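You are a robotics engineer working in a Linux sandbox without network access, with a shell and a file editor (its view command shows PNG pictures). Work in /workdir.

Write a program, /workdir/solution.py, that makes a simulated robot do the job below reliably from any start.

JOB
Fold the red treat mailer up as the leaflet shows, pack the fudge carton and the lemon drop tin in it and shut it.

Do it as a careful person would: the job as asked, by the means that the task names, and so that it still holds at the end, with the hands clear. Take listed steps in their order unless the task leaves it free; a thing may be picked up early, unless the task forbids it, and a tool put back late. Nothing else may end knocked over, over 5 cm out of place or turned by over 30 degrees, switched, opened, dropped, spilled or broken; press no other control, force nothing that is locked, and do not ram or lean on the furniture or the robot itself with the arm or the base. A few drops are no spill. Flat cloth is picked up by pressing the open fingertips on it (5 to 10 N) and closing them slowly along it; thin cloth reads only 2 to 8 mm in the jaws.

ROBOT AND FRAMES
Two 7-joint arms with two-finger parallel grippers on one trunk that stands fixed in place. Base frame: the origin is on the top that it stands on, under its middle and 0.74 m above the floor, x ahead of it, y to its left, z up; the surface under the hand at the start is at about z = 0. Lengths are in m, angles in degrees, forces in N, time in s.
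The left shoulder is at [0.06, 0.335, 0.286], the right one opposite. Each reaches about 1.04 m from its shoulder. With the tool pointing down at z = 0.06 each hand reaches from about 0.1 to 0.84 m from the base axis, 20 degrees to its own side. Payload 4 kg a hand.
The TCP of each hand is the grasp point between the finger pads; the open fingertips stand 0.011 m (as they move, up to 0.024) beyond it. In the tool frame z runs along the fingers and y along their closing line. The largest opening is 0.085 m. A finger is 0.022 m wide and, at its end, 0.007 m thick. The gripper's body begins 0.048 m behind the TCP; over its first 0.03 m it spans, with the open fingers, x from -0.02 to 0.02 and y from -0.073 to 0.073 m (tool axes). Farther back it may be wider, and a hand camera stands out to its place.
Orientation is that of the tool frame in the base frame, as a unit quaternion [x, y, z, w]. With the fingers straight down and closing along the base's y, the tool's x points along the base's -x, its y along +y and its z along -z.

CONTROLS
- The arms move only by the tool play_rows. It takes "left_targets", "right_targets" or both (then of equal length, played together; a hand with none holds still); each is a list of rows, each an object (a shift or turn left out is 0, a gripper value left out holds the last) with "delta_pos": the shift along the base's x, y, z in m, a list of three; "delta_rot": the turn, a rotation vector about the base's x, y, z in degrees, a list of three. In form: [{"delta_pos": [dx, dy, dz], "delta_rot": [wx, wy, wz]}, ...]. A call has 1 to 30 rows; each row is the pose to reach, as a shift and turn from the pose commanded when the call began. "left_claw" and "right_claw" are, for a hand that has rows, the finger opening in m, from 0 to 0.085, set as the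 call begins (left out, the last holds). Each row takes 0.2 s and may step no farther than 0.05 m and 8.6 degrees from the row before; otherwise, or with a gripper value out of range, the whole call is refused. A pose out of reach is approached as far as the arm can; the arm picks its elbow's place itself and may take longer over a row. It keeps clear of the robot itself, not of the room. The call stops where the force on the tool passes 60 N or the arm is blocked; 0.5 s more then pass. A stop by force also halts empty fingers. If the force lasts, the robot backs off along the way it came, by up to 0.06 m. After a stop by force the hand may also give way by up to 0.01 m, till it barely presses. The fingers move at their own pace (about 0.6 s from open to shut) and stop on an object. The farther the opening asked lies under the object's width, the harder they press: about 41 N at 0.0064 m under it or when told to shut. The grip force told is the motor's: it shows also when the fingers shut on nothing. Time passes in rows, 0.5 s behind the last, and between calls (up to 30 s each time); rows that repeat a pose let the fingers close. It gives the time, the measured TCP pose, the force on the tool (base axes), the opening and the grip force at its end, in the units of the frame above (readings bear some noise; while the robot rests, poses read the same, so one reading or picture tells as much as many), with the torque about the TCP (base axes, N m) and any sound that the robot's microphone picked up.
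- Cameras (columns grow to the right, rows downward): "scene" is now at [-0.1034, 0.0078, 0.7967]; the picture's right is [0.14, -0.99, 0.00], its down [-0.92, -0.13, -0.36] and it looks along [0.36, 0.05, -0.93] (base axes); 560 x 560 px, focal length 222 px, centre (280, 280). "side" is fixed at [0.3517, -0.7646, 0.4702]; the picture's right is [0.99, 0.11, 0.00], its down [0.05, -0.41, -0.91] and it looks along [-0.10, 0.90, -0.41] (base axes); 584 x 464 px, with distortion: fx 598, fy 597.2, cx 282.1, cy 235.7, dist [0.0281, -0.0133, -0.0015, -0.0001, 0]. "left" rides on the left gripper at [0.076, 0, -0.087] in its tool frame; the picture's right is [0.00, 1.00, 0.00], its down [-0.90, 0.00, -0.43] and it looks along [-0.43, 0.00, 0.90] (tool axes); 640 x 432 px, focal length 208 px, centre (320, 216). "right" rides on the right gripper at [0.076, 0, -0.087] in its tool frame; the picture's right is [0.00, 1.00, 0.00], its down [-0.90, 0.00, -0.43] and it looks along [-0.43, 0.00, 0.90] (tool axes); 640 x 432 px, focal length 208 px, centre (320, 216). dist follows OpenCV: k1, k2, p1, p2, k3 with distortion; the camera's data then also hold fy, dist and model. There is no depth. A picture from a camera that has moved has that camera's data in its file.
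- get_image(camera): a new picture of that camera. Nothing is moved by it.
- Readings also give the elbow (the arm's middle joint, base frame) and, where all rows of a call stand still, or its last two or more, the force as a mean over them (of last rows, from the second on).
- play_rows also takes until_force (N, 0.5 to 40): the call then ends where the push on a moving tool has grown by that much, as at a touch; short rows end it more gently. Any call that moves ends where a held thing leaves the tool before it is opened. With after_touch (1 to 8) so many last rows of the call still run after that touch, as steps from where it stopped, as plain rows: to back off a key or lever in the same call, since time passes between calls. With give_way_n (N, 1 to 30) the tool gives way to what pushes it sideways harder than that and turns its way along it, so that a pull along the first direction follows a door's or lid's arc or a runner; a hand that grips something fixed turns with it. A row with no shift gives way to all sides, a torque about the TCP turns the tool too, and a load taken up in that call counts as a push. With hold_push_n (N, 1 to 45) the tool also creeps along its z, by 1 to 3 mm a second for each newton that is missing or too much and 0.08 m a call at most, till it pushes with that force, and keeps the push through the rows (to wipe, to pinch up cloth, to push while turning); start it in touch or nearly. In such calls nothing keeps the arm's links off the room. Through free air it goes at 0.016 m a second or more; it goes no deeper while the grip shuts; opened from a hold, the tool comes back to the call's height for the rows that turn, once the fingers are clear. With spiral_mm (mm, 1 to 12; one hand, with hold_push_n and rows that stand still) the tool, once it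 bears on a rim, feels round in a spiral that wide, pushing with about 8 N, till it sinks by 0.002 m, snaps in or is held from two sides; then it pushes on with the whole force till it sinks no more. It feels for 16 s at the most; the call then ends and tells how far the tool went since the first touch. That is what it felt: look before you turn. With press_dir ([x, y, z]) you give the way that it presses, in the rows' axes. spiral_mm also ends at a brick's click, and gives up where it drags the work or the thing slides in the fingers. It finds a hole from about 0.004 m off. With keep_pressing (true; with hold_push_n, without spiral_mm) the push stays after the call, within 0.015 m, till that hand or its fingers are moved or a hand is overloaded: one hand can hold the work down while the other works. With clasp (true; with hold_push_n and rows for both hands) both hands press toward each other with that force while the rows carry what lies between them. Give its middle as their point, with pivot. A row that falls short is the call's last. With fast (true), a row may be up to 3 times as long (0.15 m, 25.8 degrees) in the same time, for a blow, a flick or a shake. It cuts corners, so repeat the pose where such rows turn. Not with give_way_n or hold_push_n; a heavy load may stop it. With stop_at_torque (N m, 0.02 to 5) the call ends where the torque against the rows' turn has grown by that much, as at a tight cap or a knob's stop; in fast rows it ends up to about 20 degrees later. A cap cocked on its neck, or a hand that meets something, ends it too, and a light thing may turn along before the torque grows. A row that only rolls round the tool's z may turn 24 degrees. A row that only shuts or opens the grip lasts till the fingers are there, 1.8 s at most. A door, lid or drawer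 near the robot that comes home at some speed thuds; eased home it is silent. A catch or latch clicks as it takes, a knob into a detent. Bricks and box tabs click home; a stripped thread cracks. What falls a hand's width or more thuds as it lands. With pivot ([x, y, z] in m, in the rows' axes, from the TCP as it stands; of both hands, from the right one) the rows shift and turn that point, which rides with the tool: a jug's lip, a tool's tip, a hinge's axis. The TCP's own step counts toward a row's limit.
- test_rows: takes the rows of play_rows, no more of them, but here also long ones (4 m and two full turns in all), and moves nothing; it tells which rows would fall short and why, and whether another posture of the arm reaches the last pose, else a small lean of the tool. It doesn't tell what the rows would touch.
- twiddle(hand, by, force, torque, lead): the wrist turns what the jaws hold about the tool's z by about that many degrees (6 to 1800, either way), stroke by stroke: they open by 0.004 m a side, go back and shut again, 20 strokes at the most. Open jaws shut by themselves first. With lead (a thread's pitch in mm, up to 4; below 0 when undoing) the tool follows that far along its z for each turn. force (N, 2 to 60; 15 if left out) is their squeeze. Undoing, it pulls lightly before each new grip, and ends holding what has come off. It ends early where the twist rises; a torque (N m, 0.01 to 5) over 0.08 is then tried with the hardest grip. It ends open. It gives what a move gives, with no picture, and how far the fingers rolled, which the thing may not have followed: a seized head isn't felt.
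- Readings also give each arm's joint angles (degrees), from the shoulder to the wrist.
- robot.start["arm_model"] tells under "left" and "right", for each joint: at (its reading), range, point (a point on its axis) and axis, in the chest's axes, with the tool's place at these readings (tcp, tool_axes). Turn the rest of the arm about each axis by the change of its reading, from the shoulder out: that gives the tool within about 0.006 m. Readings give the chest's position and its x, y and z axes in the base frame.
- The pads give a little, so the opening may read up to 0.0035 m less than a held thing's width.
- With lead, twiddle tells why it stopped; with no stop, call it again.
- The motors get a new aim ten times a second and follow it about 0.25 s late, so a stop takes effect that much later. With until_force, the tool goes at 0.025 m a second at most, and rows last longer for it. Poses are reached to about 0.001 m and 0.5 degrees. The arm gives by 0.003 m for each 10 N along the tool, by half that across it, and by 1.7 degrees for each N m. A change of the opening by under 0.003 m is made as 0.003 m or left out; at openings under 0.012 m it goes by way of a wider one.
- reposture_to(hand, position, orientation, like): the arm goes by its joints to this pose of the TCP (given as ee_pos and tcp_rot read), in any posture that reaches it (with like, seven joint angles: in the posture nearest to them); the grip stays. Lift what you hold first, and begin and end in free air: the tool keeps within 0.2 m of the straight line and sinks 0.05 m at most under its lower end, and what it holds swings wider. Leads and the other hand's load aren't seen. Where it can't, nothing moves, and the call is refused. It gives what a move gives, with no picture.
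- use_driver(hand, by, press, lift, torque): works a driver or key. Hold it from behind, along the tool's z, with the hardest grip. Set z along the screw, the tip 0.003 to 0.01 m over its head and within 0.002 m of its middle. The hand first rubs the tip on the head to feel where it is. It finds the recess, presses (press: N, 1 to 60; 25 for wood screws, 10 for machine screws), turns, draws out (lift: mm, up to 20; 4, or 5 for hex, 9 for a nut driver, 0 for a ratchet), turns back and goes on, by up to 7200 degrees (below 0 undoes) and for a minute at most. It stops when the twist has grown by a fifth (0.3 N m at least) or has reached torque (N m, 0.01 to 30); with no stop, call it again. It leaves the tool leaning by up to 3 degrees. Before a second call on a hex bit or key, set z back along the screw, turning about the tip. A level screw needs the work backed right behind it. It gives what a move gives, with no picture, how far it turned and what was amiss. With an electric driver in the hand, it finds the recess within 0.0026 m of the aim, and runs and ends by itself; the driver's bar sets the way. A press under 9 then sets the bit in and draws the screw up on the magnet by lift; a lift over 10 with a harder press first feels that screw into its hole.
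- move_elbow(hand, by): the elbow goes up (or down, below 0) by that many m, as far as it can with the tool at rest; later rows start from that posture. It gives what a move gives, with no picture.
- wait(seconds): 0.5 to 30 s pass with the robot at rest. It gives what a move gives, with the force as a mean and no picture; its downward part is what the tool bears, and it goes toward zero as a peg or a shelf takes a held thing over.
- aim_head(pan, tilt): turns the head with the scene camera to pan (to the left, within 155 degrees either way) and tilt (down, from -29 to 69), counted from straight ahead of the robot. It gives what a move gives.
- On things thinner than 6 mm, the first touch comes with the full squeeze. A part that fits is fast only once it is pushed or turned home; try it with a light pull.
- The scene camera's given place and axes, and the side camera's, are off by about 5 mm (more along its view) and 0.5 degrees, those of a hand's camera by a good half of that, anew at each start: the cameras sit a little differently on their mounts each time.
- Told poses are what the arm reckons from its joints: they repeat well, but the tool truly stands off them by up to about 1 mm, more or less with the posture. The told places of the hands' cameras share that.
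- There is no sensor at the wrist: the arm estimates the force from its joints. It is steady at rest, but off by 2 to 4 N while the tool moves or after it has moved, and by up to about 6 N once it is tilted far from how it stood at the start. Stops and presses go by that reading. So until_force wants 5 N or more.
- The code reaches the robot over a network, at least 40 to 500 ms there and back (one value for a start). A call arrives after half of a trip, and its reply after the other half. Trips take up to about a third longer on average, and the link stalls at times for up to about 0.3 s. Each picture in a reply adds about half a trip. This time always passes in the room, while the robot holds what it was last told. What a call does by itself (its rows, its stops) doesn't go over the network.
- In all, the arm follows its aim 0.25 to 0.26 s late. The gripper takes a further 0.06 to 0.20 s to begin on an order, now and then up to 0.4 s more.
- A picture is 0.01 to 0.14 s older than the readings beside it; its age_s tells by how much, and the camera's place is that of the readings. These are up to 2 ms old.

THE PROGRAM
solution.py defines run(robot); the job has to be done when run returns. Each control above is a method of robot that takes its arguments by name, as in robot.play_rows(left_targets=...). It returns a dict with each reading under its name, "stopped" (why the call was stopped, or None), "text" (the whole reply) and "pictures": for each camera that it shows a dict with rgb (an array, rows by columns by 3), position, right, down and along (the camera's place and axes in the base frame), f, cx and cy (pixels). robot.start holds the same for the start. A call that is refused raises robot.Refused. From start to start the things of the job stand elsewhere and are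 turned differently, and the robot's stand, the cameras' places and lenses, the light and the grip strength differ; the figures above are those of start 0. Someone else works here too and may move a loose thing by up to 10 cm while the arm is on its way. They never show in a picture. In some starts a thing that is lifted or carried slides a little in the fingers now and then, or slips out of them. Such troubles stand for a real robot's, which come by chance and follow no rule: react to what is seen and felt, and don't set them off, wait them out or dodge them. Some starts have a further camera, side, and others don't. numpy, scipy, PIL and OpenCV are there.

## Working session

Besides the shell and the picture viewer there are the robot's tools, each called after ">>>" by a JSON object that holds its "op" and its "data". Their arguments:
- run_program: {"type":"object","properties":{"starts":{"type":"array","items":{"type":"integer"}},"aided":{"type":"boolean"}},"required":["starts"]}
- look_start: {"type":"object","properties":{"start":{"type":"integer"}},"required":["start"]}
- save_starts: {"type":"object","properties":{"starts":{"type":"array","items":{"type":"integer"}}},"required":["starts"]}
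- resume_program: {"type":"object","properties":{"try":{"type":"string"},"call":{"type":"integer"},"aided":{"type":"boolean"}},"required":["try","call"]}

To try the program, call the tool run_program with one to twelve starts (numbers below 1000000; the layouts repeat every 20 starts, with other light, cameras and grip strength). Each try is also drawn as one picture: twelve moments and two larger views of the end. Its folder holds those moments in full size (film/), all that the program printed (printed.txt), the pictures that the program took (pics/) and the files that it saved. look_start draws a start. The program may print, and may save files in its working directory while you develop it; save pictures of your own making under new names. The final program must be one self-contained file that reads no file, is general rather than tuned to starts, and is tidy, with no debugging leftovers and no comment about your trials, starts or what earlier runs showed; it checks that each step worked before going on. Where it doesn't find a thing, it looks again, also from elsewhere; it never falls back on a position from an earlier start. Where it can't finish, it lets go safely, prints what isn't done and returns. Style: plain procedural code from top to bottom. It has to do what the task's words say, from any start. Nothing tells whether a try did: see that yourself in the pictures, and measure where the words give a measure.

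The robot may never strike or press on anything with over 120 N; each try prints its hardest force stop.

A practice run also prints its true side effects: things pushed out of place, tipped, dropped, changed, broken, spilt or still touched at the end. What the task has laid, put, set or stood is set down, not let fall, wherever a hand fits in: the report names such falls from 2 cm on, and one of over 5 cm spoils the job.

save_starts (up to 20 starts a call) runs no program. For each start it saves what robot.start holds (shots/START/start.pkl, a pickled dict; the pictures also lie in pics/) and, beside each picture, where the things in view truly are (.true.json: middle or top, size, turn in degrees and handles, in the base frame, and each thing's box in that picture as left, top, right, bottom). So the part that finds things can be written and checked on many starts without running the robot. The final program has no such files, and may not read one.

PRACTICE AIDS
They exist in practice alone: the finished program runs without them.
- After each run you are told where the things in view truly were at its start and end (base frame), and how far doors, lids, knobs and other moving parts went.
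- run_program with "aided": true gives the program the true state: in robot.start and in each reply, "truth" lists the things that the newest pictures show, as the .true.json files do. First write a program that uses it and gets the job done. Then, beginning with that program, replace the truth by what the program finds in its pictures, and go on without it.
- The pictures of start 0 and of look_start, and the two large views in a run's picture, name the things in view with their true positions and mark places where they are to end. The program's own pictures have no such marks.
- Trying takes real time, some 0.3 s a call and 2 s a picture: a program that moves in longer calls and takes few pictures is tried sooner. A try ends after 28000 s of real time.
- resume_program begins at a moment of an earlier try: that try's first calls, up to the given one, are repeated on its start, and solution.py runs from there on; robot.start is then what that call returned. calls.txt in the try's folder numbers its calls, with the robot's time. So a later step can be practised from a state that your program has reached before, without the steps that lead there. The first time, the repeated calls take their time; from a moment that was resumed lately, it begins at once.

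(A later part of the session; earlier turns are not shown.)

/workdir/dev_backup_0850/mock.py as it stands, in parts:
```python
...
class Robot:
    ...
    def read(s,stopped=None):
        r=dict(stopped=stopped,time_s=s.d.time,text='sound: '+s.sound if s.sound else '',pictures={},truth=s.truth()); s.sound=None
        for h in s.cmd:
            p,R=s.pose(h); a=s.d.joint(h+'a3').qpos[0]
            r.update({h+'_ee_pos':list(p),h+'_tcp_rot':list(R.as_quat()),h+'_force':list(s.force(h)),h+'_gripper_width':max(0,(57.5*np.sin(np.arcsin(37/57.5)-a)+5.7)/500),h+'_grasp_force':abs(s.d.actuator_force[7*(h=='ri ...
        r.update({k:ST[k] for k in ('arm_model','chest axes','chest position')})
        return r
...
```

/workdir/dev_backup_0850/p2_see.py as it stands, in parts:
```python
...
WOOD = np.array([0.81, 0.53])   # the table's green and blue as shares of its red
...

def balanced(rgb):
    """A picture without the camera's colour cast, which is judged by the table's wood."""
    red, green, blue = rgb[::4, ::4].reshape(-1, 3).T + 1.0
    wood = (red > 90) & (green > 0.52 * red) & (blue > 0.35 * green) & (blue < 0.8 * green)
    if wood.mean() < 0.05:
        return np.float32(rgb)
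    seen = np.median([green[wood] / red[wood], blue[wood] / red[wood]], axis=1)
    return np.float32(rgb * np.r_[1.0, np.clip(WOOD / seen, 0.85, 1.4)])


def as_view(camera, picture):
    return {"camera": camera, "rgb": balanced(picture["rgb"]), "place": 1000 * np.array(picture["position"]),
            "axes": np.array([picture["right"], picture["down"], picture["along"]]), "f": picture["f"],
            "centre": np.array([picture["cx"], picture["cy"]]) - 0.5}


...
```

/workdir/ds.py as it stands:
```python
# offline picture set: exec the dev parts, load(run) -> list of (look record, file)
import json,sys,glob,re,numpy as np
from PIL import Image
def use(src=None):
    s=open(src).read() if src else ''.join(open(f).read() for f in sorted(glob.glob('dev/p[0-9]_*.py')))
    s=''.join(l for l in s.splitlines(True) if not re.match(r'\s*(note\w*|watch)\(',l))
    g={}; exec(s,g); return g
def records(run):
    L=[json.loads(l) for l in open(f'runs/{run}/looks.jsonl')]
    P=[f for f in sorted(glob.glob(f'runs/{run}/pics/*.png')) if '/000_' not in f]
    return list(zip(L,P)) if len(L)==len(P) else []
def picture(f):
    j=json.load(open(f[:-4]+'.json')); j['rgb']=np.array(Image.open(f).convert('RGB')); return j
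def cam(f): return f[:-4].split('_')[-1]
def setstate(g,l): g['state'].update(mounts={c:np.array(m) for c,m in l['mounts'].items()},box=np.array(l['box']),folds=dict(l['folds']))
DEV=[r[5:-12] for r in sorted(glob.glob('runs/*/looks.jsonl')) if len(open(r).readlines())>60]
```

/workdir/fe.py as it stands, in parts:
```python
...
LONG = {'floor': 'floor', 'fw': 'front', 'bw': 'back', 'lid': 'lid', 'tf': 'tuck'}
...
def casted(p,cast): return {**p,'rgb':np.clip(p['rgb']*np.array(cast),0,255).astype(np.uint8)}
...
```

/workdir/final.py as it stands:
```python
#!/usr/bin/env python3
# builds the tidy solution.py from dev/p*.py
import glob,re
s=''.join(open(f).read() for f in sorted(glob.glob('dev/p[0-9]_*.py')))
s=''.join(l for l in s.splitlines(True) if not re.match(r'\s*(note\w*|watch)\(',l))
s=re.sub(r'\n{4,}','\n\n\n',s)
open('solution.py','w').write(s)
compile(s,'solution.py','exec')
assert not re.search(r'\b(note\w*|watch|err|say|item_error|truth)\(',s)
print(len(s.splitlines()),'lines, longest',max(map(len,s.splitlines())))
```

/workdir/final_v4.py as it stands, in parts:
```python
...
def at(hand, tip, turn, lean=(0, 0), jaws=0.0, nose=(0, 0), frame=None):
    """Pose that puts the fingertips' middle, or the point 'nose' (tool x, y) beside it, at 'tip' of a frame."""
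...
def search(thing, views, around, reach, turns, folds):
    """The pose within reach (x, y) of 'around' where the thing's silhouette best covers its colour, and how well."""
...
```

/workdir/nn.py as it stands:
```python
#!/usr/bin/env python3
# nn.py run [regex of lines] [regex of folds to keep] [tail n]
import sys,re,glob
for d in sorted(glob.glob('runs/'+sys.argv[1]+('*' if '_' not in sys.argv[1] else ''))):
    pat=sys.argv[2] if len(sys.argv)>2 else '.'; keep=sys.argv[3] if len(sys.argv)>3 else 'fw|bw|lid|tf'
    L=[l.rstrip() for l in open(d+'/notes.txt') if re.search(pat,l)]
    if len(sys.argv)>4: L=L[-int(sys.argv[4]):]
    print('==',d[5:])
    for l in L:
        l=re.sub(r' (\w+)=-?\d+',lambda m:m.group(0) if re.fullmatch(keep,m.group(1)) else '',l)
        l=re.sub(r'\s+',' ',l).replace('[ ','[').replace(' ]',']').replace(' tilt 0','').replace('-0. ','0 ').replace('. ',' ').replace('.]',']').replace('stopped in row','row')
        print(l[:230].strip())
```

```bash
cd /workdir && cat > x.py <<'P'
from fe import *
import cv2
rows=[]
for s in range(1000,1020):
    r=[]
    for c in('scene','left','right'):
        rgb=np.array(Image.open(f'shots/{s}/pics/000_{c}.png').convert('RGB')); red,green,blue=rgb[::4,::4].reshape(-1,3).T+1.
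        w=(red>90)&(green>.52*red)&(blue>.35*green)&(blue<.8*green)
        r.append('%3d g%2d b%2d w%2d'%(np.median(red[w]),100*np.median((green/red)[w]),100*np.median((blue/red)[w]),100*w.mean()))
    print(s,' | '.join(r))
P
cat > x2.py <<'P'
from fe import *
import cv2
G={'old':use('final_v4.py'),'new':use()}; res=collections.defaultdict(list)
class Stop(Exception): pass
CASTS={'plain':(1,1,1),'red':(1.12,.92,.82),'blue':(.88,1.04,1.15),'dark':(.6,.6,.6),'bright':(1.35,1.3,1.25)}
for run in sys.argv[1:]:
    R=records(run); at={l['n']:i for i,(l,f) in enumerate(R)}
    for line in open(f'runs/{run}/notes.txt'):
        m=re.search(r'#(\d+) LOC .*moved \[.*?\](.*)',line)
        if not m or int(m[1]) not in at: continue
        i=at[int(m[1])]; l=R[i][0]; P={cam(f):picture(f) for _,f in R[i-2:i+1]}; loose=[LONG[x] for x in re.findall(r'(\w+)~',m[2])]; ref=None
        for k,cn in [('old','plain')]+[('new',c) for c in CASTS]:
            g=G[k]; setstate(g,l); g['look']=lambda *cs:[g['as_view'](c,casted(P[c],CASTS[cn])) for c in cs]
            def fly(*a,**k): raise Stop
            g['fly']=fly; g['holds_card']=lambda h:True; g['state']['pose']={h:np.zeros(6) for h in g['HANDS']}
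            try: g['locate'](*loose); b=g['state']['box'].copy()
            except Stop: b=np.full(3,1e3)
            if ref is None: ref=b
            res[k,cn].append((round(float(g['apart'](b,ref)),1),run[9:]+'#'+m[1]))
for k,v in res.items(): print(k,len(v),np.median([x[0] for x in v]),sorted(v)[-4:])
P
python3 x.py; (python3 x2.py 097_start948 097_start842 & python3 x2.py 097_start813 097_start998; wait)
```

```text
1000 197 g79 b53 w28 | 216 g85 b57 w45 | 205 g84 b56 w31
1001 201 g80 b56 w21 | 201 g85 b58 w41 | 238 g84 b59 w33
1002 200 g79 b53 w35 | 213 g85 b58 w35 | 235 g82 b56 w48
1003 185 g80 b53 w16 | 222 g78 b51 w43 | 252 g79 b52 w36
1004 192 g80 b52 w26 | 227 g80 b53 w36 | 204 g83 b56 w42
1005 214 g81 b55 w29 | 221 g83 b55 w44 | 205 g85 b56 w34
1006 164 g77 b50 w31 | 204 g78 b47 w46 | 230 g81 b50 w36
1007 184 g78 b50 w26 | 200 g82 b53 w39 | 226 g82 b54 w31
1008 220 g84 b56 w23 | 191 g82 b53 w43 | 184 g85 b57 w32
1009 166 g81 b52 w22 | 205 g81 b51 w39 | 189 g82 b54 w38
1010 171 g87 b62 w17 | 227 g84 b58 w39 | 214 g86 b61 w32
1011 208 g78 b53 w21 | 198 g81 b54 w42 | 209 g80 b52 w29
1012 173 g80 b54 w30 | 204 g84 b56 w44 | 219 g82 b53 w35
1013 183 g84 b58 w26 | 226 g85 b56 w39 | 236 g83 b57 w30
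1014 183 g91 b65 w17 | 180 g81 b53 w38 | 206 g84 b58 w24
1015 167 g76 b47 w27 | 187 g81 b53 w42 | 212 g81 b52 w36
1016 209 g79 b50 w38 | 186 g78 b48 w39 | 241 g79 b50 w26
1017 190 g76 b50 w21 | 191 g80 b51 w43 | 247 g78 b50 w32
1018 209 g82 b54 w17 | 229 g85 b57 w38 | 168 g85 b56 w31
1019 183 g80 b51 w25 | 206 g83 b52 w52 | 225 g91 b58 w36
('old', 'plain') 43 0.0 [(0.0, '948#55'), (0.0, '948#61'), (0.0, '948#67'), (0.0, '948#86')]
('new', 'plain') 43 0.1 [(0.4, '842#46'), (0.4, '842#58'), (0.4, '948#141'), (0.6, '842#344')]
('new', 'red') 43 0.1 [(0.6, '842#263'), (0.8, '842#344'), (0.9, '842#46'), (1.9, '842#213')]
('new', 'blue') 43 0.1 [(0.5, '842#185'), (0.5, '948#117'), (0.6, '842#314'), (0.7, '842#263')]
('new', 'dark') 43 0.3 [(2.5, '842#263'), (3.5, '842#231'), (1446.7, '842#299'), (1498.2, '842#340')]
('new', 'bright') 43 0.4 [(1.1, '842#46'), (1.6, '842#344'), (1.7, '948#157'), (2.0, '842#213')]
('old', 'plain') 57 0.0 [(0.0, '998#57'), (0.0, '998#62'), (0.0, '998#68'), (0.0, '998#88')]
('new', 'plain') 57 0.1 [(0.4, '813#217'), (0.4, '998#345'), (0.9, '813#287'), (1.1, '998#172')]
('new', 'red') 57 0.1 [(0.6, '998#345'), (0.7, '813#303'), (0.7, '813#368'), (1.1, '813#119')]
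('new', 'blue') 57 0.1 [(0.9, '813#287'), (1.0, '813#130'), (1.0, '813#303'), (1.7, '998#156')]
('new', 'dark') 57 0.9 [(1471.2, '813#130'), (1492.5, '813#287'), (1525.9, '813#146'), (1526.1, '813#162')]
('new', 'bright') 57 0.3 [(1.2, '813#217'), (1.3, '998#145'), (1.6, '998#225'), (1.9, '813#287')]
```

```bash
cd /workdir && python3 - <<'P'
p='dev/p2_see.py'; s=open(p).read()
old=s[s.index('def balanced'):s.index('def as_view')]
new='''def balanced(rgb):
    """A picture without the camera's colour cast or dimness, both judged by the table's wood."""
    red, green, blue = rgb[::4, ::4].reshape(-1, 3).T + 1.0
    wood = (red > 75) & (green > 0.52 * red) & (blue > 0.35 * green) & (blue < 0.8 * green)
    if wood.mean() < 0.05:
        return np.float32(rgb)
    light, *hues = np.median([red[wood], green[wood] / red[wood], blue[wood] / red[wood]], axis=1)
    return np.float32(rgb * np.r_[1.0, np.clip(WOOD / hues, 0.85, 1.4)] * np.clip(205 / light, 1.0, 1.8))


'''
open(p,'w').write(s.replace(old,new))
P
(python3 x2.py 097_start948 097_start842 097_start863 & python3 x2.py 097_start813 097_start998 097_start927; wait) | grep -v old
cat > x.py <<'P'
from ds import *
for run in DEV:
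    if run<'075': continue
    L=[[int(x) for x in m.split()] for m in re.findall(r'LOC \[(.*?)\]',open(f'runs/{run}/notes.txt').read())]
    print(run[9:],sorted((max(max(s)/50,sum(s)/90).__round__(2) for s in L))[:2],end=' ')
P
python3 x.py; python3 fe.py "[(1,1,1),(.65,.6,.55)]" 097 | grep new
```

```text
('new', 'plain') 73 0.1 [(0.9, '863#439'), (1.0, '948#157'), (1.2, '863#369'), (2.3, '842#213')]
('new', 'red') 73 0.1 [(0.9, '842#46'), (0.9, '863#439'), (1.2, '863#395'), (2.2, '842#213')]
('new', 'blue') 73 0.1 [(1.1, '863#395'), (1.3, '948#146'), (1.6, '948#157'), (2.2, '842#213')]
('new', 'dark') 73 0.1 [(1.1, '863#369'), (1.2, '863#439'), (1.7, '863#325'), (2.1, '842#213')]
('new', 'bright') 73 0.4 [(1.7, '948#157'), (1.9, '863#204'), (2.0, '842#213'), (2.1, '863#145')]
('new', 'plain') 85 0.1 [(0.9, '927#313'), (1.1, '813#287'), (1.1, '998#172'), (1.6, '927#349')]
('new', 'red') 85 0.1 [(1.2, '927#326'), (2.2, '927#213'), (2.2, '927#313'), (3.1, '927#203')]
('new', 'blue') 85 0.1 [(1.0, '813#130'), (1.0, '998#243'), (1.2, '927#326'), (1.4, '927#203')]
('new', 'dark') 85 0.1 [(1.7, '927#313'), (1.7, '927#326'), (2.3, '813#171'), (2.4, '927#213')]
('new', 'bright') 85 0.2 [(2.2, '927#213'), (2.2, '927#326'), (2.8, '927#343'), (3.1, '927#203')]
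101 [1.28, 1.36] 103 [1.4, 1.43] 104 [1.48, 1.5] 106 [1.56, 1.62] 108 [1.6, 1.73] 110 [1.56, 1.61] 111 [1.44, 1.47] 112 [1.39, 1.53] 303 [1.31, 1.32] 314 [1.56, 1.58] 800 [1.61, 1.64] 813 [1.42, 1.5] 821 [1.51, 1.54] 825 [1.54, 1.64] 842 [1.59, 1.69] 863 [1.44, 1.49] 884 [1.58, 1.59] 906 [1.56, 1.58] 927 [1.47, 1.51] 948 [1.58, 1.59] 969 [0.98, 1.3] 998 [1.52, 1.56] back (0.65, 0.6, 0.55) new 14x85
back (1, 1, 1) new 14x85
back ear (0.65, 0.6, 0.55) new 24x85
back ear (1, 1, 1) new 24x85
back< (0.65, 0.6, 0.55) new 5x35 7x40
back< (1, 1, 1) new 5x35 7x40
floor (0.65, 0.6, 0.55) new 1x8 20x9 1x10
floor (1, 1, 1) new 1x8 20x9 1x10
front (0.65, 0.6, 0.55) new 11x90 1x95
front (1, 1, 1) new 11x90 1x95
front ear (0.65, 0.6, 0.55) new 26x85
front ear (1, 1, 1) new 26x85
lid (0.65, 0.6, 0.55) new 1x84 2x90 8x93
lid (1, 1, 1) new 1x84 2x90 8x93
outer (0.65, 0.6, 0.55) new 11x50 11x55
outer (1, 1, 1) new 11x50 11x55
tuck (0.65, 0.6, 0.55) new 2x50 5x55 5x60
tuck (1, 1, 1) new 7x55 5x60
wing (0.65, 0.6, 0.55) new 20x90
wing (1, 1, 1) new 20x90
```

```bash
cd /workdir && python3 nn.py 097_start969 . 'fw|bw|lid' | head -24 | cut -c1-150; for r in runs/097*; do echo -n "${r#runs/097_start}: "; for k in SLIPPED "near carton" "near tin" dragged swept shoved lift " ear " curled " down " "under" "lid gripped" "wall gripped" "side gripped" " wing " SHORT; do echo -n "$(echo $k | cut -c1-6)=$(grep -c "$k" $r/notes.txt) "; done; echo; done
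```

```text
== 097_start969
13 #9 survey [50 90.5 87.7 96.4 100]
15 #13 items carton 183.4 ? tin 204.7 ?
15 #13 side -1 [0 0 0] 93.0 87.1
19 #15 near carton 74.7 [73.7] ? ?
23 #18 picked 42.1 0 0.0 R d[0.3 0 0.1] z25.3 F[0 1 0]
> #20 row 4 (right hand): the force on the tool changed by as much as was a
28 #21 lowered R d[0 0 0] z25.6 F[1 1 2]
32 #26 items carton 159.5 ? tin 202.8 ?
35 #28 near tin 74.5 [100] ? ?
39 #31 picked 50.4 0 0.0 R d[-0.4 0 -0.1] z23.7 F[0 1 0]
> #33 row 4 (right hand): the force on the tool changed by as much as was a
42 #34 lowered R d[0 0 0] z24.1 F[0 0 1]
47 #39 items carton 162.1 ? tin 120.0 ?
47 #42 LOC [49 89 95] moved [0 0.1 -0.1]
52 #46 LOC [24 50 83] moved [-0.2 0.5 -0.2]
52 #46 cage 30 {'left': (-82, 202, 0, (9, 9)), 'right': (137, -53, 90, (1, 20))} [285 -105 0]
62 #48 shoved L d[-0.4 -0.1 -0.2] z76.0 F[-1 0 -2] R d[-0.7 -0.1 -0.2] z76.2 F[0 0 0]
63 #52 LOC [35 79 79] moved [4.7 5.5 -1.6]
74 #58 LOC [38 63 37] moved [0.1 -1.1 -0]
76 #60 held -1.4 85.6 L d[0.8 -0.3 14.3] z16.3 F[-4 5 29]
82 #63 lift R d[0 0 0] z51.9 F[2 -12 2] -0.1
> #64 SHORT right 5
89 #67 lift R d[0 0 0] z46.6 F[1 -4 -1] 7.3
800: SLIPPE=0 near c=2 near t=2 dragge=0 swept=0 shoved=1 lift=4 ear=4 curled=2 down=2 under=2 lid gr=4 wall g=2 side g=1 wing=2 SHORT=2 
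813: SLIPPE=0 near c=1 near t=2 dragge=1 swept=0 shoved=1 lift=4 ear=4 curled=2 down=2 under=2 lid gr=4 wall g=2 side g=1 wing=2 SHORT=2 
821: SLIPPE=1 near c=5 near t=2 dragge=1 swept=3 shoved=2 lift=5 ear=4 curled=2 down=2 under=2 lid gr=4 wall g=2 side g=1 wing=2 SHORT=2 
825: SLIPPE=1 near c=2 near t=5 dragge=0 swept=0 shoved=1 lift=4 ear=4 curled=2 down=2 under=2 lid gr=4 wall g=2 side g=1 wing=2 SHORT=2 
842: SLIPPE=0 near c=2 near t=2 dragge=0 swept=0 shoved=1 lift=4 ear=4 curled=2 down=2 under=2 lid gr=3 wall g=2 side g=1 wing=0 SHORT=2 
863: SLIPPE=0 near c=2 near t=2 dragge=1 swept=0 shoved=1 lift=4 ear=4 curled=2 down=3 under=2 lid gr=4 wall g=2 side g=1 wing=2 SHORT=3 
884: SLIPPE=0 near c=2 near t=2 dragge=0 swept=0 shoved=1 lift=4 ear=4 curled=2 down=2 under=2 lid gr=4 wall g=2 side g=1 wing=2 SHORT=2 
906: SLIPPE=0 near c=2 near t=2 dragge=0 swept=0 shoved=1 lift=4 ear=4 curled=2 down=2 under=2 lid gr=4 wall g=2 side g=1 wing=2 SHORT=2 
927: SLIPPE=0 near c=2 near t=2 dragge=1 swept=0 shoved=1 lift=4 ear=4 curled=2 down=2 under=2 lid gr=4 wall g=2 side g=1 wing=2 SHORT=2 
948: SLIPPE=0 near c=1 near t=1 dragge=0 swept=0 shoved=2 lift=4 ear=7 curled=0 down=0 under=0 lid gr=0 wall g=2 side g=0 wing=0 SHORT=2 
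969: SLIPPE=0 near c=2 near t=2 dragge=0 swept=0 shoved=1 lift=4 ear=4 curled=2 down=2 under=2 lid gr=4 wall g=2 side g=1 wing=2 SHORT=2 
998: SLIPPE=0 near c=2 near t=2 dragge=0 swept=0 shoved=2 lift=4 ear=4 curled=2 down=2 under=2 lid gr=4 wall g=2 side g=1 wing=2 SHORT=2 
```

```bash
cd /workdir && grep -B2 -A3 -E "LOC \[ *[0-4]?[0-9] +[0-4]?[0-9] +[0-4]?[0-9]\]" runs/097_start969/notes.txt | cut -c1-110; echo; grep -A12 SLIPPED runs/097_start821/notes.txt | cut -c1-130;  echo; grep -B2 -A6 SLIPPED runs/097_start825/notes.txt | cut -c1-130; echo; grep -B1 -A4 " down " runs/097_start863/notes.txt | cut -c1-110; grep -A1 "lift" runs/097_start821/notes.txt | cut -c1-90
```

```text
 204 #126 LOC [74 75 86] moved [-1.5  0.2  0.2] bw~82
 209 #129 wall gripped 2.8
 215 #133 LOC [42 11 35] moved [1.4 2.3 0.6]
 220 #138 LOC [56 22 39] moved [-0.7 -0.8 -0.5] bw~76
 230 #141 ear R d[ 0.2 -0.6 -0.5] z34.5 F[2 0 0]
 240 #144 ear R d[-0.1  0.1 -0.3] z52.0 F[-1  0  0]
--
 423 #297 LOC [80 74 63] moved [-2.3 -0.6  0.2] lid~0
 431 #300 lid gripped 2.8 L d[-0.4  0.2 -0.1] z147.0 F[ 2  0 -1]
 436 #305 LOC [49 25 44] moved [ 0.5  1.3 -0. ]
 439 #306 lid moved L d[-0.1 -0.1 -0.3] z136.9 F[ 0  0 -1]
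 443 #308 near carton 75.7 [70.] ? ?
 447 #311 picked 42.1 0 -0.0 R d[ 0.  -0.5 -0.1] z25.1 F[1 0 1]

 565 #343 SLIPPED R d[0. 0. 0.] z128.3 F[ 0 -3  0]
 572 #346 lid moved L d[-0.5  0.1  0.7] z147.2 F[ 1 -2  0]
 575 #348 swept R d[0.1 0.1 0.1] z89.4 F[-1 -1  0]
 578 #350 swept R d[-0.2  0.1 -0.1] z89.2 F[ 0 -2 -1]
 581 #352 swept R d[-0.3  0.   1.1] z47.4 F[ 0 -1  2]
 585 #355 lid moved L d[-0.5  0.5  0.7] z147.2 F[ 1 -2  0]
 585 #358 LOC [89 28 50] moved [-0.7  0.5  0.1]
 585 #359 near packed carton 74.5 [55.] ? ?
 585 #359 near packed tin 1.2 [11.1] ? ?
 585 #359 in box [-29.3  17.6  -1.2]
 589 #363 items tin 115.6 ?
 591 #364 lid moved L d[ 0.5  0.4 -0.5] z136.1 F[ 0 -1  0]
 594 #366 near tin 73.7 [100.] ? ?

 488 #333 picked 50.4 0 0.0 R d[-0.3 -0.2 -0.8] z23.0 F[0 0 0]
     > #334 stopped in row 9 (right hand): the held thing left the tool; the commanded pose  
 491 #334 SLIPPED R d[0. 0. 0.] z56.3 F[1 0 1]
 496 #337 lid moved L d[0.2 0.2 0.1] z145.4 F[0 1 1]
 496 #340 LOC [83 33 47] moved [ 0.1 -0.4  0.4]
 496 #341 near packed carton 85.9 [60.5] ? ?
 496 #341 near packed tin 6.5 [13.9] ? ?
 496 #341 in box [-27.2   0.5  -0.3]
 498 #345 items tin 109.1 ?

 375 #242 half 30.8 L d[0.6 0.9 0.2] z61.0 F[-1  0  4]
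 383 #248 down 9.2 L d[0.6 1.5 8.9] z43.4 F[-2  6 20] 0
 388 #253 pressed L d[ 0.6 -1.3 11. ] z86.1 F[-2  2 23] 1
 394 #257 side gripped 9.6 L d[-0.3  0.9 -0.4] z51.9 F[1 3 1]
 394 #258 lid moved R d[-0.5 -0.1 -0.2] z146.9 F[ 0 -1  1]
 398 #264 LOC [92 11 50] moved [-0.  -1.3 -0.2]
 415 #274 half 30.4 R d[ 0.9 -0.2  0.2] z61.0 F[1 0 4]
 422 #280 down 9.2 R d[ 0.1 -0.7  8.9] z43.4 F[-5 -3 23] 1
 428 #285 pressed R d[ 0.2  0.5 12.2] z88.4 F[-5 -4 26] 1
 430 #290 LOC [92 10 42] moved [-0.7  0.2  0. ]
 445 #300 half 30.4 R d[ 0.  -0.1 -0.3] z60.5 F[ 0 -1  2]
 452 #306 down 9.2 R d[-0.3 -0.   7.4] z41.9 F[-4 -4 17] 1
 458 #311 pressed R d[ 0.7  1.  10.8] z86.1 F[-4 -1 25] 2
 462 #317 LOC [93 46 67] moved [0.1 0.1 0. ] lid~0
 470 #320 lid gripped 2.8 L d[-0.4 -0.2 -0.6] z146.5 F[2 1 0]
 475 #325 LOC [70 20 44] moved [ 0.1  1.4 -0.7]
 110 #67 lift R d[0. 0. 0.] z52.6 F[ 2 -2 -1] 3.9
 117 #70 lift R d[0. 0. 0.] z52.4 F[ 0 -9  1] 2.5
     > #71 SHORT right 4 
 124 #74 lift R d[0. 0. 0.] z47.1 F[ 0 -3 -2] 11.1
 143 #79 FOLD fw~90 
--
 158 #89 lift L d[0. 0. 0.] z48.6 F[ 0 10  1] -0.7
     > #90 SHORT left 6 
 165 #93 lift L d[0. 0. 0.] z43.5 F[ 2  7 -1] 6.0
 171 #97 FOLD tf~60 
```

```bash
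cd /workdir && python3 final.py && cp solution.py final_v6.py && wc solution.py && diff final_v5.py final_v6.py; python3 -m pyflakes solution.py 2>/dev/null | head
```

```text
1492 lines, longest 120
 1492  9256 71672 solution.py
299c299
<     """A picture without the camera's colour cast, which is judged by the table's wood."""
---
>     """A picture without the camera's colour cast or dimness, both judged by the table's wood."""
301c301
<     wood = (red > 90) & (green > 0.52 * red) & (blue > 0.35 * green) & (blue < 0.8 * green)
---
>     wood = (red > 75) & (green > 0.52 * red) & (blue > 0.35 * green) & (blue < 0.8 * green)
304,305c304,305
<     seen = np.median([green[wood] / red[wood], blue[wood] / red[wood]], axis=1)
<     return np.float32(rgb * np.r_[1.0, np.clip(WOOD / seen, 0.85, 1.4)])
---
>     light, *hues = np.median([red[wood], green[wood] / red[wood], blue[wood] / red[wood]], axis=1)
>     return np.float32(rgb * np.r_[1.0, np.clip(WOOD / hues, 0.85, 1.4)] * np.clip(205 / light, 1.0, 1.8))
```

```bash
cd /workdir && sed -n 1,420p solution.py
```

```text
"""Fold the red treat mailer up, pack the fudge carton and the lemon drop tin in it and shut it.

The order is the leaflet's: front and back wall up, ears in, side walls up and rolled over the ears until their
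tabs click, items in, the lid's wings and tuck flap in, lid shut. Card springs back, so each crease is bent well
past its angle and then checked in the pictures. Lengths are in mm, angles in degrees and forces in N.
"""
import re

import numpy as np
import cv2
from scipy.optimize import least_squares
from scipy.spatial.transform import Rotation

# ---------------------------------------------------------------- moving the hands
# A hand pose is [x, y, z, turn, lean_x, lean_y] in the base frame: the TCP, the compass direction of the
# camera side of the hand, and how far the wrist leans toward +x and +y.

HANDS = ("left", "right")
TURN_FROM = {"left": -225.0, "right": -135.0}   # the wrist's travel spans a full turn from here
FINGERS_DOWN = Rotation.from_euler("x", 180, degrees=True)
CARD = 3.1
SHOULDERS = {"left": np.array([60.0, 335.0, 286.0]), "right": np.array([60.0, -335.0, 286.0])}

state = {}


class GiveUp(Exception):
    """A step could not be brought about."""


class Stopped(GiveUp):
    """The robot stopped a move before its end."""


def hand_at(side):
    """The hand that belongs to that side: +1 is the robot's left and the box's +x end."""
    return HANDS[side < 0]


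def unit(angle):
    return np.array([np.cos(np.radians(angle)), np.sin(np.radians(angle))])


def turned(points, angle):
    c, s = unit(angle)
    return np.asarray(points, float) @ np.array([[c, s], [-s, c]])


def wrap(angle):
    return (angle + 180.0) % 360.0 - 180.0


def orientation(pose):
    lean = Rotation.from_rotvec([-pose[5], pose[4], 0.0], degrees=True)
    return lean * Rotation.from_euler("z", pose[3], degrees=True) * FINGERS_DOWN


def tip_length(opening):
    """How far the fingertips stand beyond the TCP."""
    return np.sqrt(57.5 ** 2 - (opening / 2 - 5.7) ** 2) - 33.2


def pose_from(position, rot, near):
    """The pose with this position and orientation whose turn lies nearest to 'near'."""
    tail = rot.apply([0, 0, -1.0])
    lean = tail[:2] / max(np.hypot(*tail[:2]), 1e-9) * np.degrees(np.arccos(np.clip(tail[2], -1, 1)))
    side = (Rotation.from_rotvec([lean[1], -lean[0], 0.0], degrees=True) * rot).apply([1.0, 0, 0])
    return np.r_[position, near + wrap(np.degrees(np.arctan2(side[1], side[0])) - near), lean]


def measured(hand):
    reading = state["reading"]
    roll = reading[hand + "_joint angles"][6] * (-1 if hand == "left" else 1)
    return pose_from(1000 * np.array(reading[hand + "_ee_pos"]), Rotation.from_quat(reading[hand + "_tcp_rot"]),
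                     state["pose"][hand][3] if hand in state["pose"] else roll)


def force(hand):
    return np.array(state["reading"][hand + "_force"], float)


def opening(hand):
    return 1000 * state["reading"][hand + "_gripper_width"]


def at(hand, tip, turn, lean=(0, 0), jaws=0.0, nose=(0, 0), frame=None):
    """Pose that puts the fingertips' middle, or the point 'nose' (tool x, y) beside it, at 'tip' of a frame."""
    x, y, yaw = state["box"] if frame is None else frame
    pose = np.zeros(6)
    pose[3] = TURN_FROM[hand] + (turn + yaw - TURN_FROM[hand]) % 360
    pose[4:] = turned(lean, yaw)
    pose[:3] = np.r_[turned(tip[:2], yaw) + (x, y), tip[2]] - orientation(pose).apply([*nose, tip_length(jaws)])
    return pose


def raised(pose, by):
    return pose + np.array([0, 0, by, 0, 0, 0])


def in_rows(start, way, speed, count=None):
    """Even steps along the waypoints: 'speed' mm a second at the most, and within a row's turn."""
    knots = np.array([start, *way])
    steps = np.diff(knots, axis=0)
    spin = np.hypot(steps[:, 4], steps[:, 5]) + np.abs(steps[:, 3])
    length = np.maximum(np.linalg.norm(steps[:, :3], axis=1) / (0.2 * speed), spin / 8.2)
    if count is None:
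        cuts = np.maximum(np.ceil(length - 1e-6), 1).astype(int)
        return [a + step * (i + 1) / n for a, step, n in zip(knots, steps, cuts) for i in range(n)]
    along = np.r_[0, np.cumsum(length + 1e-6)]
    return [np.array([np.interp(t, along, column) for column in knots.T])
            for t in np.linspace(0, along[-1], count + 1)[1:]]


def play(rows, jaws, carrying=False, **options):
    """Play the hands' rows, 30 to a call; False if the robot stopped them."""
    claws = {hand + "_claw": float(width) / 1000 for hand, width in jaws.items() if width is not None}
    while any(rows.values()):
        count = max(len(in_rows(state["pose"][hand], poses[:1], 240.0)) for hand, poses in rows.items())
        rows = {hand: in_rows(state["pose"][hand], poses[:1], 240.0, count) + poses[1:] for hand, poses in rows.items()}
        targets = {}
        for hand, poses in rows.items():
            start = state["pose"][hand]
            back = orientation(start).inv()
            targets[hand + "_targets"] = [
                {"delta_pos": ((pose[:3] - start[:3]) / 1000).tolist(),
                 "delta_rot": (orientation(pose) * back).as_rotvec(degrees=True).tolist()} for pose in poses[:30]]
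            state["pose"][hand] = poses[:30][-1]
        state["reading"] = state["robot"].play_rows(**targets, **claws, **options)
        stopped, claws = state["reading"]["stopped"], {}
        state["clicks"] += "click" in state["reading"]["text"]
        if not stopped:
            # A hand that fell short of its row goes on from where it got to.
            state["pose"].update({hand: measured(hand) for hand in rows if np.linalg.norm(
                (measured(hand) - state["pose"][hand])[:3]) > 5 + np.linalg.norm(force(hand)) / 1.5})
            rows = {hand: poses[30:] for hand, poses in rows.items()}
            continue
        # A stop leaves both hands where they stand, without any push.
        wanted, state["pose"] = state["pose"], {hand: measured(hand) for hand in HANDS}
        if carrying or "left the tool" not in stopped:
            return False
        # The robot takes card that both fingers only touched for a load: go on from where it stopped.
        row = re.search(r"row (\d+)", stopped)
        row = min(int(row.group(1)) if row else 30, len(poses[:30])) - 1
        rows = {hand: rows[hand][row:] if hand in rows else [wanted[hand]] * len(poses[row:]) for hand in HANDS}
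    return True


def go(hand, way, speed=200.0, jaws=None, pause=0.0, **options):
    """Move one hand along waypoints, then stay there for 'pause' seconds."""
    rows = in_rows(state["pose"][hand], way, speed)
    done = play({hand: rows + rows[-1:] * int(round(pause / 0.2))}, {hand: jaws}, **options)
    if not done and "until_force" not in options:
        raise Stopped("the %s hand was stopped: %s" % (hand, state["reading"]["stopped"]))
    return done


def together(rows, jaws=None, **options):
    """Play rows for one or both hands; the hand with fewer waits for the other."""
    count = max(len(poses) for poses in rows.values())
    rows = {hand: poses + poses[-1:] * (count - len(poses)) for hand, poses in rows.items()}
    if not play(rows, jaws or {}, **options):
        raise Stopped("a hand was stopped on its way: %s" % state["reading"]["stopped"])


def fly(ways, speed=220.0, jaws=None):
    """Move one or both hands along waypoints that end in free air, and make sure they got there."""
    together({hand: in_rows(state["pose"][hand], way, speed) for hand, way in ways.items()}, jaws)
    for hand, way in ways.items():
        for attempt in range(3):
            off = measured(hand) - way[-1]
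            if np.linalg.norm(off[:3]) < 2.0 and np.abs(off[3:]).max() < 1.5:
                break
            if attempt == 2:
                raise GiveUp("the %s hand does not get to its place" % hand)
            state["pose"][hand] = measured(hand)
            go(hand, way[-1:], 100.0)


def set_jaws(hand, width, pause=0.4):
    go(hand, [state["pose"][hand]], jaws=width, pause=pause)


def over(hand, pose, height):
    """Waypoints up to a height, across, and down to the pose."""
    here = state["pose"][hand]
    up, across = raised(here, max(height - here[2], 0)), raised(pose, max(height - pose[2], 0))
    return [up, across, pose]


def press(hand, pose, newtons=25.0):
    """Lower the fingertips onto the card at this pose until the arm's give bears on it with about that force."""
    before = force(hand)[2]
    depth = 1.5 + 0.3 * newtons
    go(hand, [raised(pose, 3), pose, raised(pose, -depth)], 60.0)
    for attempt in range(3):
        missing = newtons - (force(hand)[2] - before)
        if missing < 0.25 * newtons:
            return True
        depth += min(0.3 * missing, 4.0)
        go(hand, [raised(pose, -depth)], 30.0)
    return False


# ---------------------------------------------------------------- keeping the elbows in

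def arm_at(hand, joints):
    """TCP, tool orientation and elbow for these joint angles, from the robot's own arm model."""
    model, start = state["arms"][hand], state["reading"]
    rot, shift, elbow = Rotation.from_matrix(np.array(start["chest axes"]).T), np.array(start["chest position"]), None
    for index, (angle, zero, point, axis) in enumerate(zip(joints, model["at"], model["point"], model["axis"])):
        place = rot.apply(point) + shift
        if index == 3:
            elbow = place
        rot = rot * Rotation.from_rotvec(np.array(axis) * (angle - zero), degrees=True)
        shift = place - rot.apply(point)
    tool = rot * Rotation.from_matrix(np.array(model["tool_axes"]).T)
    return 1000 * (rot.apply(model["tcp"]) + shift), tool, 1000 * elbow


def set_elbow(hand, out, pose=None):
    """Swing the elbow until it stands 'out' mm from the robot's middle, and the hand through free air to a pose."""
    pose = state["pose"][hand] = state["pose"][hand] if pose is None else pose
    goal = orientation(pose)

    def misses(joints):
        tcp, tool, elbow = arm_at(hand, joints)
        return np.r_[tcp - pose[:3], 300 * (tool * goal.inv()).as_rotvec(),
                     0.1 * (elbow[1] - (out if hand == "left" else -out))]
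    low, high = np.array(state["arms"][hand]["range"]).T + [[4.0], [-4.0]]
    low[[1, 5]] = 5.0
    fits = [least_squares(misses, (60, 25, 60, 115, -40, 60, roll), bounds=(low, high), max_nfev=25)
            for roll in (-90, 90)]
    joints = min(fits, key=lambda fit: fit.cost).x
    state["reading"] = state["robot"].reposture_to(hand=hand, position=(pose[:3] / 1000).tolist(),
                                                   orientation=goal.as_quat().tolist(), like=joints.tolist())


# ---------------------------------------------------------------- the shapes of the things
# The mailer's frame has its origin in the middle of the floor panel, x along the long side and y toward the lid.

def rim(corners):
    """Points all round an outline, 8 mm apart at the most."""
    corners = np.array(corners, float)
    return np.vstack([np.linspace(a, b, int(np.linalg.norm(b - a) / 8) + 1, endpoint=False)
                      for a, b in zip(corners, np.roll(corners, -1, 0))])


def rectangle(x0, x1, y0, y1):
    return rim([(x0, y0), (x1, y0), (x1, y1), (x0, y1)])


EAR = rim([(90, 54), (133, 54), (137, 58), (137, 91), (114, 105.5), (90, 107)])
WING = rim([(82, 112), (92, 113.5), (103, 119), (116, 132), (131, 154), (131, 185), (82, 202)])
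TUCK = rim([(-77, 209.1), (77, 209.1), (77, 245), (71, 256), (60, 261), (-60, 261), (-71, 256), (-77, 245)])
INNER = rim([(158, -48.5), (213.8, -45.5), (213.8, 45.5), (158, 48.5)])
# Each panel: the one it hangs on, its outline in the flat blank, and its crease's distance and direction.
PANELS = {"floor": (None, rectangle(-93.3, 93.3, -51.4, 51.4), 0.0, 0),
          "front": ("floor", rectangle(-90, 90, -109.4, -51.4), 51.4, -90),
          "back": ("floor", rectangle(-90, 90, 51.4, 109.4), 51.4, 90),
          "lid": ("back", rectangle(-82, 82, 109.4, 209.1), 109.4, 90),
          "tuck": ("lid", TUCK, 209.1, 90)}
MARKS = {1: "+", -1: "-"}
PANELS.update({name + mark: (parent.replace("*", mark), outline * (end, 1), crease, 90 - 90 * end)
               for end, mark in MARKS.items() for name, parent, outline, crease in (
                   ("front ear", "front", EAR * (1, -1), 90.0), ("back ear", "back", EAR, 90.0),
                   ("wing", "lid", WING, 82.0), ("outer", "floor", rectangle(93.3, 151.3, -53, 53), 93.3),
                   ("top", "outer*", rectangle(151.3, 158, -49, 49), 151.3), ("inner", "top*", INNER, 158.0))})
CIRCLE = unit(np.arange(0, 360, 10)).T
CARTON = rectangle(-47.5, 47.5, -21, 21)
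# Each item's outline and the heights of the faces that show; the ring is the line printed on the tin's lid.
ITEMS = {"carton": (CARTON, (0, 18)), "tin": (25.5 * CIRCLE, (0, 17)), "ring": (18.8 * CIRCLE, (17,)),
         "packed carton": (CARTON, (CARD, CARD + 18)), "packed tin": (25.5 * CIRCLE, (CARD + 17,))}
# Mixes of red, green and blue in which each thing stands out from the table, or from the box's shaded floor.
TINTS = {"mailer": (1.0, -1.3, 0.0), "carton": (-0.78, 0.0, 1.0), "tin": (0.0, 1.0, -2.0), "ring": (0.7, 0.7, 0.0),
         "packed carton": (-1.2, 0.0, 4.0), "packed tin": (-0.5, 2.2, -2.0)}
WOOD = np.array([0.81, 0.53])   # the table's green and blue as shares of its red


def sheets(thing, pose, folds):
    """The thing at this pose as flat outlines in the base frame, each with its normal."""
    spin, shift = Rotation.from_euler("z", pose[2], degrees=True).as_matrix(), np.r_[pose[:2], CARD / 2]
    if thing in ITEMS:
        outline, heights = ITEMS[thing]
        return [(outline @ spin.T[:2] + shift + (0, 0, z - CARD), spin[:, 2]) for z in heights]
    # The floor's own angle tips the whole box up on one of its ends.
    frames = {None: (spin, shift + (0, 0, 94.0 * abs(unit(folds.get("floor", 0.0))[1])))}
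    for name, (parent, outline, crease, way) in PANELS.items():
        spin, shift = frames[parent]
        hinge = np.r_[crease * unit(way), 0.0]
        folded = spin @ cv2.Rodrigues(np.r_[unit(way - 90), 0.0] * np.radians(folds.get(name, 0.0)))[0]
        frames[name] = folded, shift + (spin - folded) @ hinge
    return [(panel[1] @ frames[name][0].T[:2] + frames[name][1], frames[name][0][:, 2])
            for name, panel in PANELS.items()]


# ---------------------------------------------------------------- seeing

def balanced(rgb):
    """A picture without the camera's colour cast or dimness, both judged by the table's wood."""
    red, green, blue = rgb[::4, ::4].reshape(-1, 3).T + 1.0
    wood = (red > 75) & (green > 0.52 * red) & (blue > 0.35 * green) & (blue < 0.8 * green)
    if wood.mean() < 0.05:
        return np.float32(rgb)
    light, *hues = np.median([red[wood], green[wood] / red[wood], blue[wood] / red[wood]], axis=1)
    return np.float32(rgb * np.r_[1.0, np.clip(WOOD / hues, 0.85, 1.4)] * np.clip(205 / light, 1.0, 1.8))


def as_view(camera, picture):
    return {"camera": camera, "rgb": balanced(picture["rgb"]), "place": 1000 * np.array(picture["position"]),
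            "axes": np.array([picture["right"], picture["down"], picture["along"]]), "f": picture["f"],
            "centre": np.array([picture["cx"], picture["cy"]]) - 0.5}


def look(*cameras):
    return [as_view(camera, state["robot"].get_image(camera=camera)["pictures"][camera]) for camera in cameras]


def project(view, points):
    """Pixels of base frame points, allowing for how the camera really sits on its mount."""
    mount = state["mounts"][view["camera"]]
    local = (points - view["place"]) @ view["axes"].T
    local = local + mount[:3] + np.cross(np.radians(mount[3:]), local)
    return view["centre"] + view["f"] * local[..., :2] / np.maximum(local[..., 2:], 10.0)


def sample(image, pixels, outside=0.0):
    return cv2.remap(image, pixels.astype(np.float32), None, cv2.INTER_LINEAR, borderValue=outside)


def faces(view, shape):
    """The outlines of a shape's faces that are turned toward the camera."""
    return [points + CARD / 2 * normal * np.sign(normal @ (view["place"] - points[0])) for points, normal in shape]


def silhouette(size, outlines):
    mask = np.zeros(size, np.uint8)
    for outline in outlines:
        cv2.fillPoly(mask, [np.round(16 * outline).astype(np.int32)], 1, shift=4)
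    return mask


def colour_map(thing, view):
    """From 0 to 1, how much each pixel has the thing's colour."""
    return np.clip(view["rgb"] @ np.float32(TINTS[thing]) / (view["rgb"].max(2) + 20) / 0.3, 0, 1)


def search(thing, views, around, reach, turns, folds):
    """The pose within reach (x, y) of 'around' where the thing's silhouette best covers its colour, and how well."""
    step, points = 2.5, np.vstack([points for points, _ in sheets(thing, (0, 0, 0), folds)])
    level, half = points[:, 2].mean(), int(np.linalg.norm(points * (1, 1, 0.5), axis=1).max() / step) + 12
    xs, ys = (middle + step * np.arange(-half - int(far / step), half + int(far / step) + 1)
              for middle, far in zip(around, reach))
    grid = np.dstack([*np.meshgrid(xs, ys), np.full((len(ys), len(xs)), level)])
    seen, best = [sample(colour_map(thing, view), project(view, grid)) for view in views], (around, -1.0)
    for yaw in around[2] + np.array(turns):
        shape, scores = sheets(thing, (*around[:2], yaw), folds), 0.0
        for view, image in zip(views, seen):
            eye = view["place"]
            flat = [eye[:2] + (face - eye)[:, :2] * (level - eye[2]) / np.minimum(face[:, 2:] - eye[2], -1)
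                    for face in faces(view, shape)]
            inside = silhouette((2 * half + 1,) * 2, [(outline - around[:2]) / step + half for outline in flat])
            border = cv2.dilate(inside, np.ones((11, 11))) - inside
            pattern = np.float32(inside / max(inside.sum(), 1) - 2 * border / max(border.sum(), 1))
            scores = scores + np.maximum(cv2.matchTemplate(image, pattern, cv2.TM_CCORR), 0)
        _, score, _, (column, row) = cv2.minMaxLoc(scores)
        if score > best[1]:
            best = np.array([xs[column + half], ys[row + half], yaw]), score
    return best


def edges(thing, view, shape, reach):
    """For the points of a shape's silhouette: which they are, their normals, and where the picture has an edge."""
    outlines = [project(view, points) for points in faces(view, shape)]
    mask = silhouette(view["rgb"].shape[:2], outlines)
    pixels = np.vstack(outlines)
    normals = np.vstack([turned(np.roll(outline, -1, 0) - np.roll(outline, 1, 0), -90)
                         * np.sign(cv2.contourArea(np.float32(outline), True)) for outline in outlines])
    normals /= np.linalg.norm(normals, axis=1, keepdims=True) + 1e-9
    within, beyond = sample(mask, pixels[:, None] + normals[:, None] * [[-1.5], [2.0]]).T
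    offsets = np.arange(-reach - 1, reach + 1.1, 0.5)
    profiles = sample(view["rgb"] @ np.float32(TINTS[thing]), pixels[:, None] + normals[:, None] * offsets[:, None],
                      np.nan)
    chosen = np.flatnonzero((within > beyond) & np.isfinite(profiles).all(1))
    drops = profiles[chosen, :-4] - profiles[chosen, 4:]
    peak = drops.argmax(1)
    weights = np.maximum(drops - 0.7 * drops.max(1, keepdims=True), 1e-6) * (
        np.abs(np.arange(drops.shape[1]) - peak[:, None]) <= 3)
    offset = weights @ offsets[2:-2] / weights.sum(1)
    sharp = (drops.max(1) > 30) & (np.abs(offsets[2:-2][peak]) < reach)
    found = chosen[sharp]
    return found, normals[found], (pixels[found] * normals[found]).sum(1) + offset[sharp], len(chosen)


def fit(thing, views, pose, folds, loose=(), calibrate=False):
    """Refine a pose, the 'loose' folds and, if asked, the cameras' mounts until the edges match the pictures.

    Gives the pose, the folds and, for each view, the share of the silhouette that lies on an edge.
    """
    cameras = sorted({view["camera"] for view in views}) if calibrate else []
    start = np.r_[pose, [folds.get(name, 0.0) for name in loose], np.zeros(6 * len(cameras))]
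    spread = np.r_[30, 30, 15, [10] * len(loose), [1, 1, 1, 0.1, 0.1, 0.1] * len(cameras)]

    def shape_for(values):
        state["mounts"].update(zip(cameras, values[3 + len(loose):].reshape(-1, 6)))
        return sheets(thing, values, {**folds, **dict(zip(loose, values[3:]))})

    def misses(values):
        shape = shape_for(values)
        return [(project(view, np.vstack(faces(view, shape))[found]) * normals).sum(1) - aims
                for view, (found, normals, aims, _) in zip(views, traced)]
    values = start
    for reach in (5, 3, 2.5, 2.5) if thing in ITEMS else (12, 8, 5, 3, 2.5, 2.5):
        shape = shape_for(values)
        traced = [edges(thing, view, shape, reach) for view in views]
        miss = np.concatenate(misses(values))
        slopes = np.array([np.concatenate(misses(values + 0.01 * step)) - miss for step in np.diag(spread)]).T / 0.01
        change = np.zeros(len(values))
        for scale in (reach, reach / 2, reach / 4, reach / 4):
            weighted = slopes.T / (1 + ((miss + slopes @ change) / scale) ** 2) ** 2
            change = -np.linalg.solve(weighted @ slopes + np.eye(len(values)),
```

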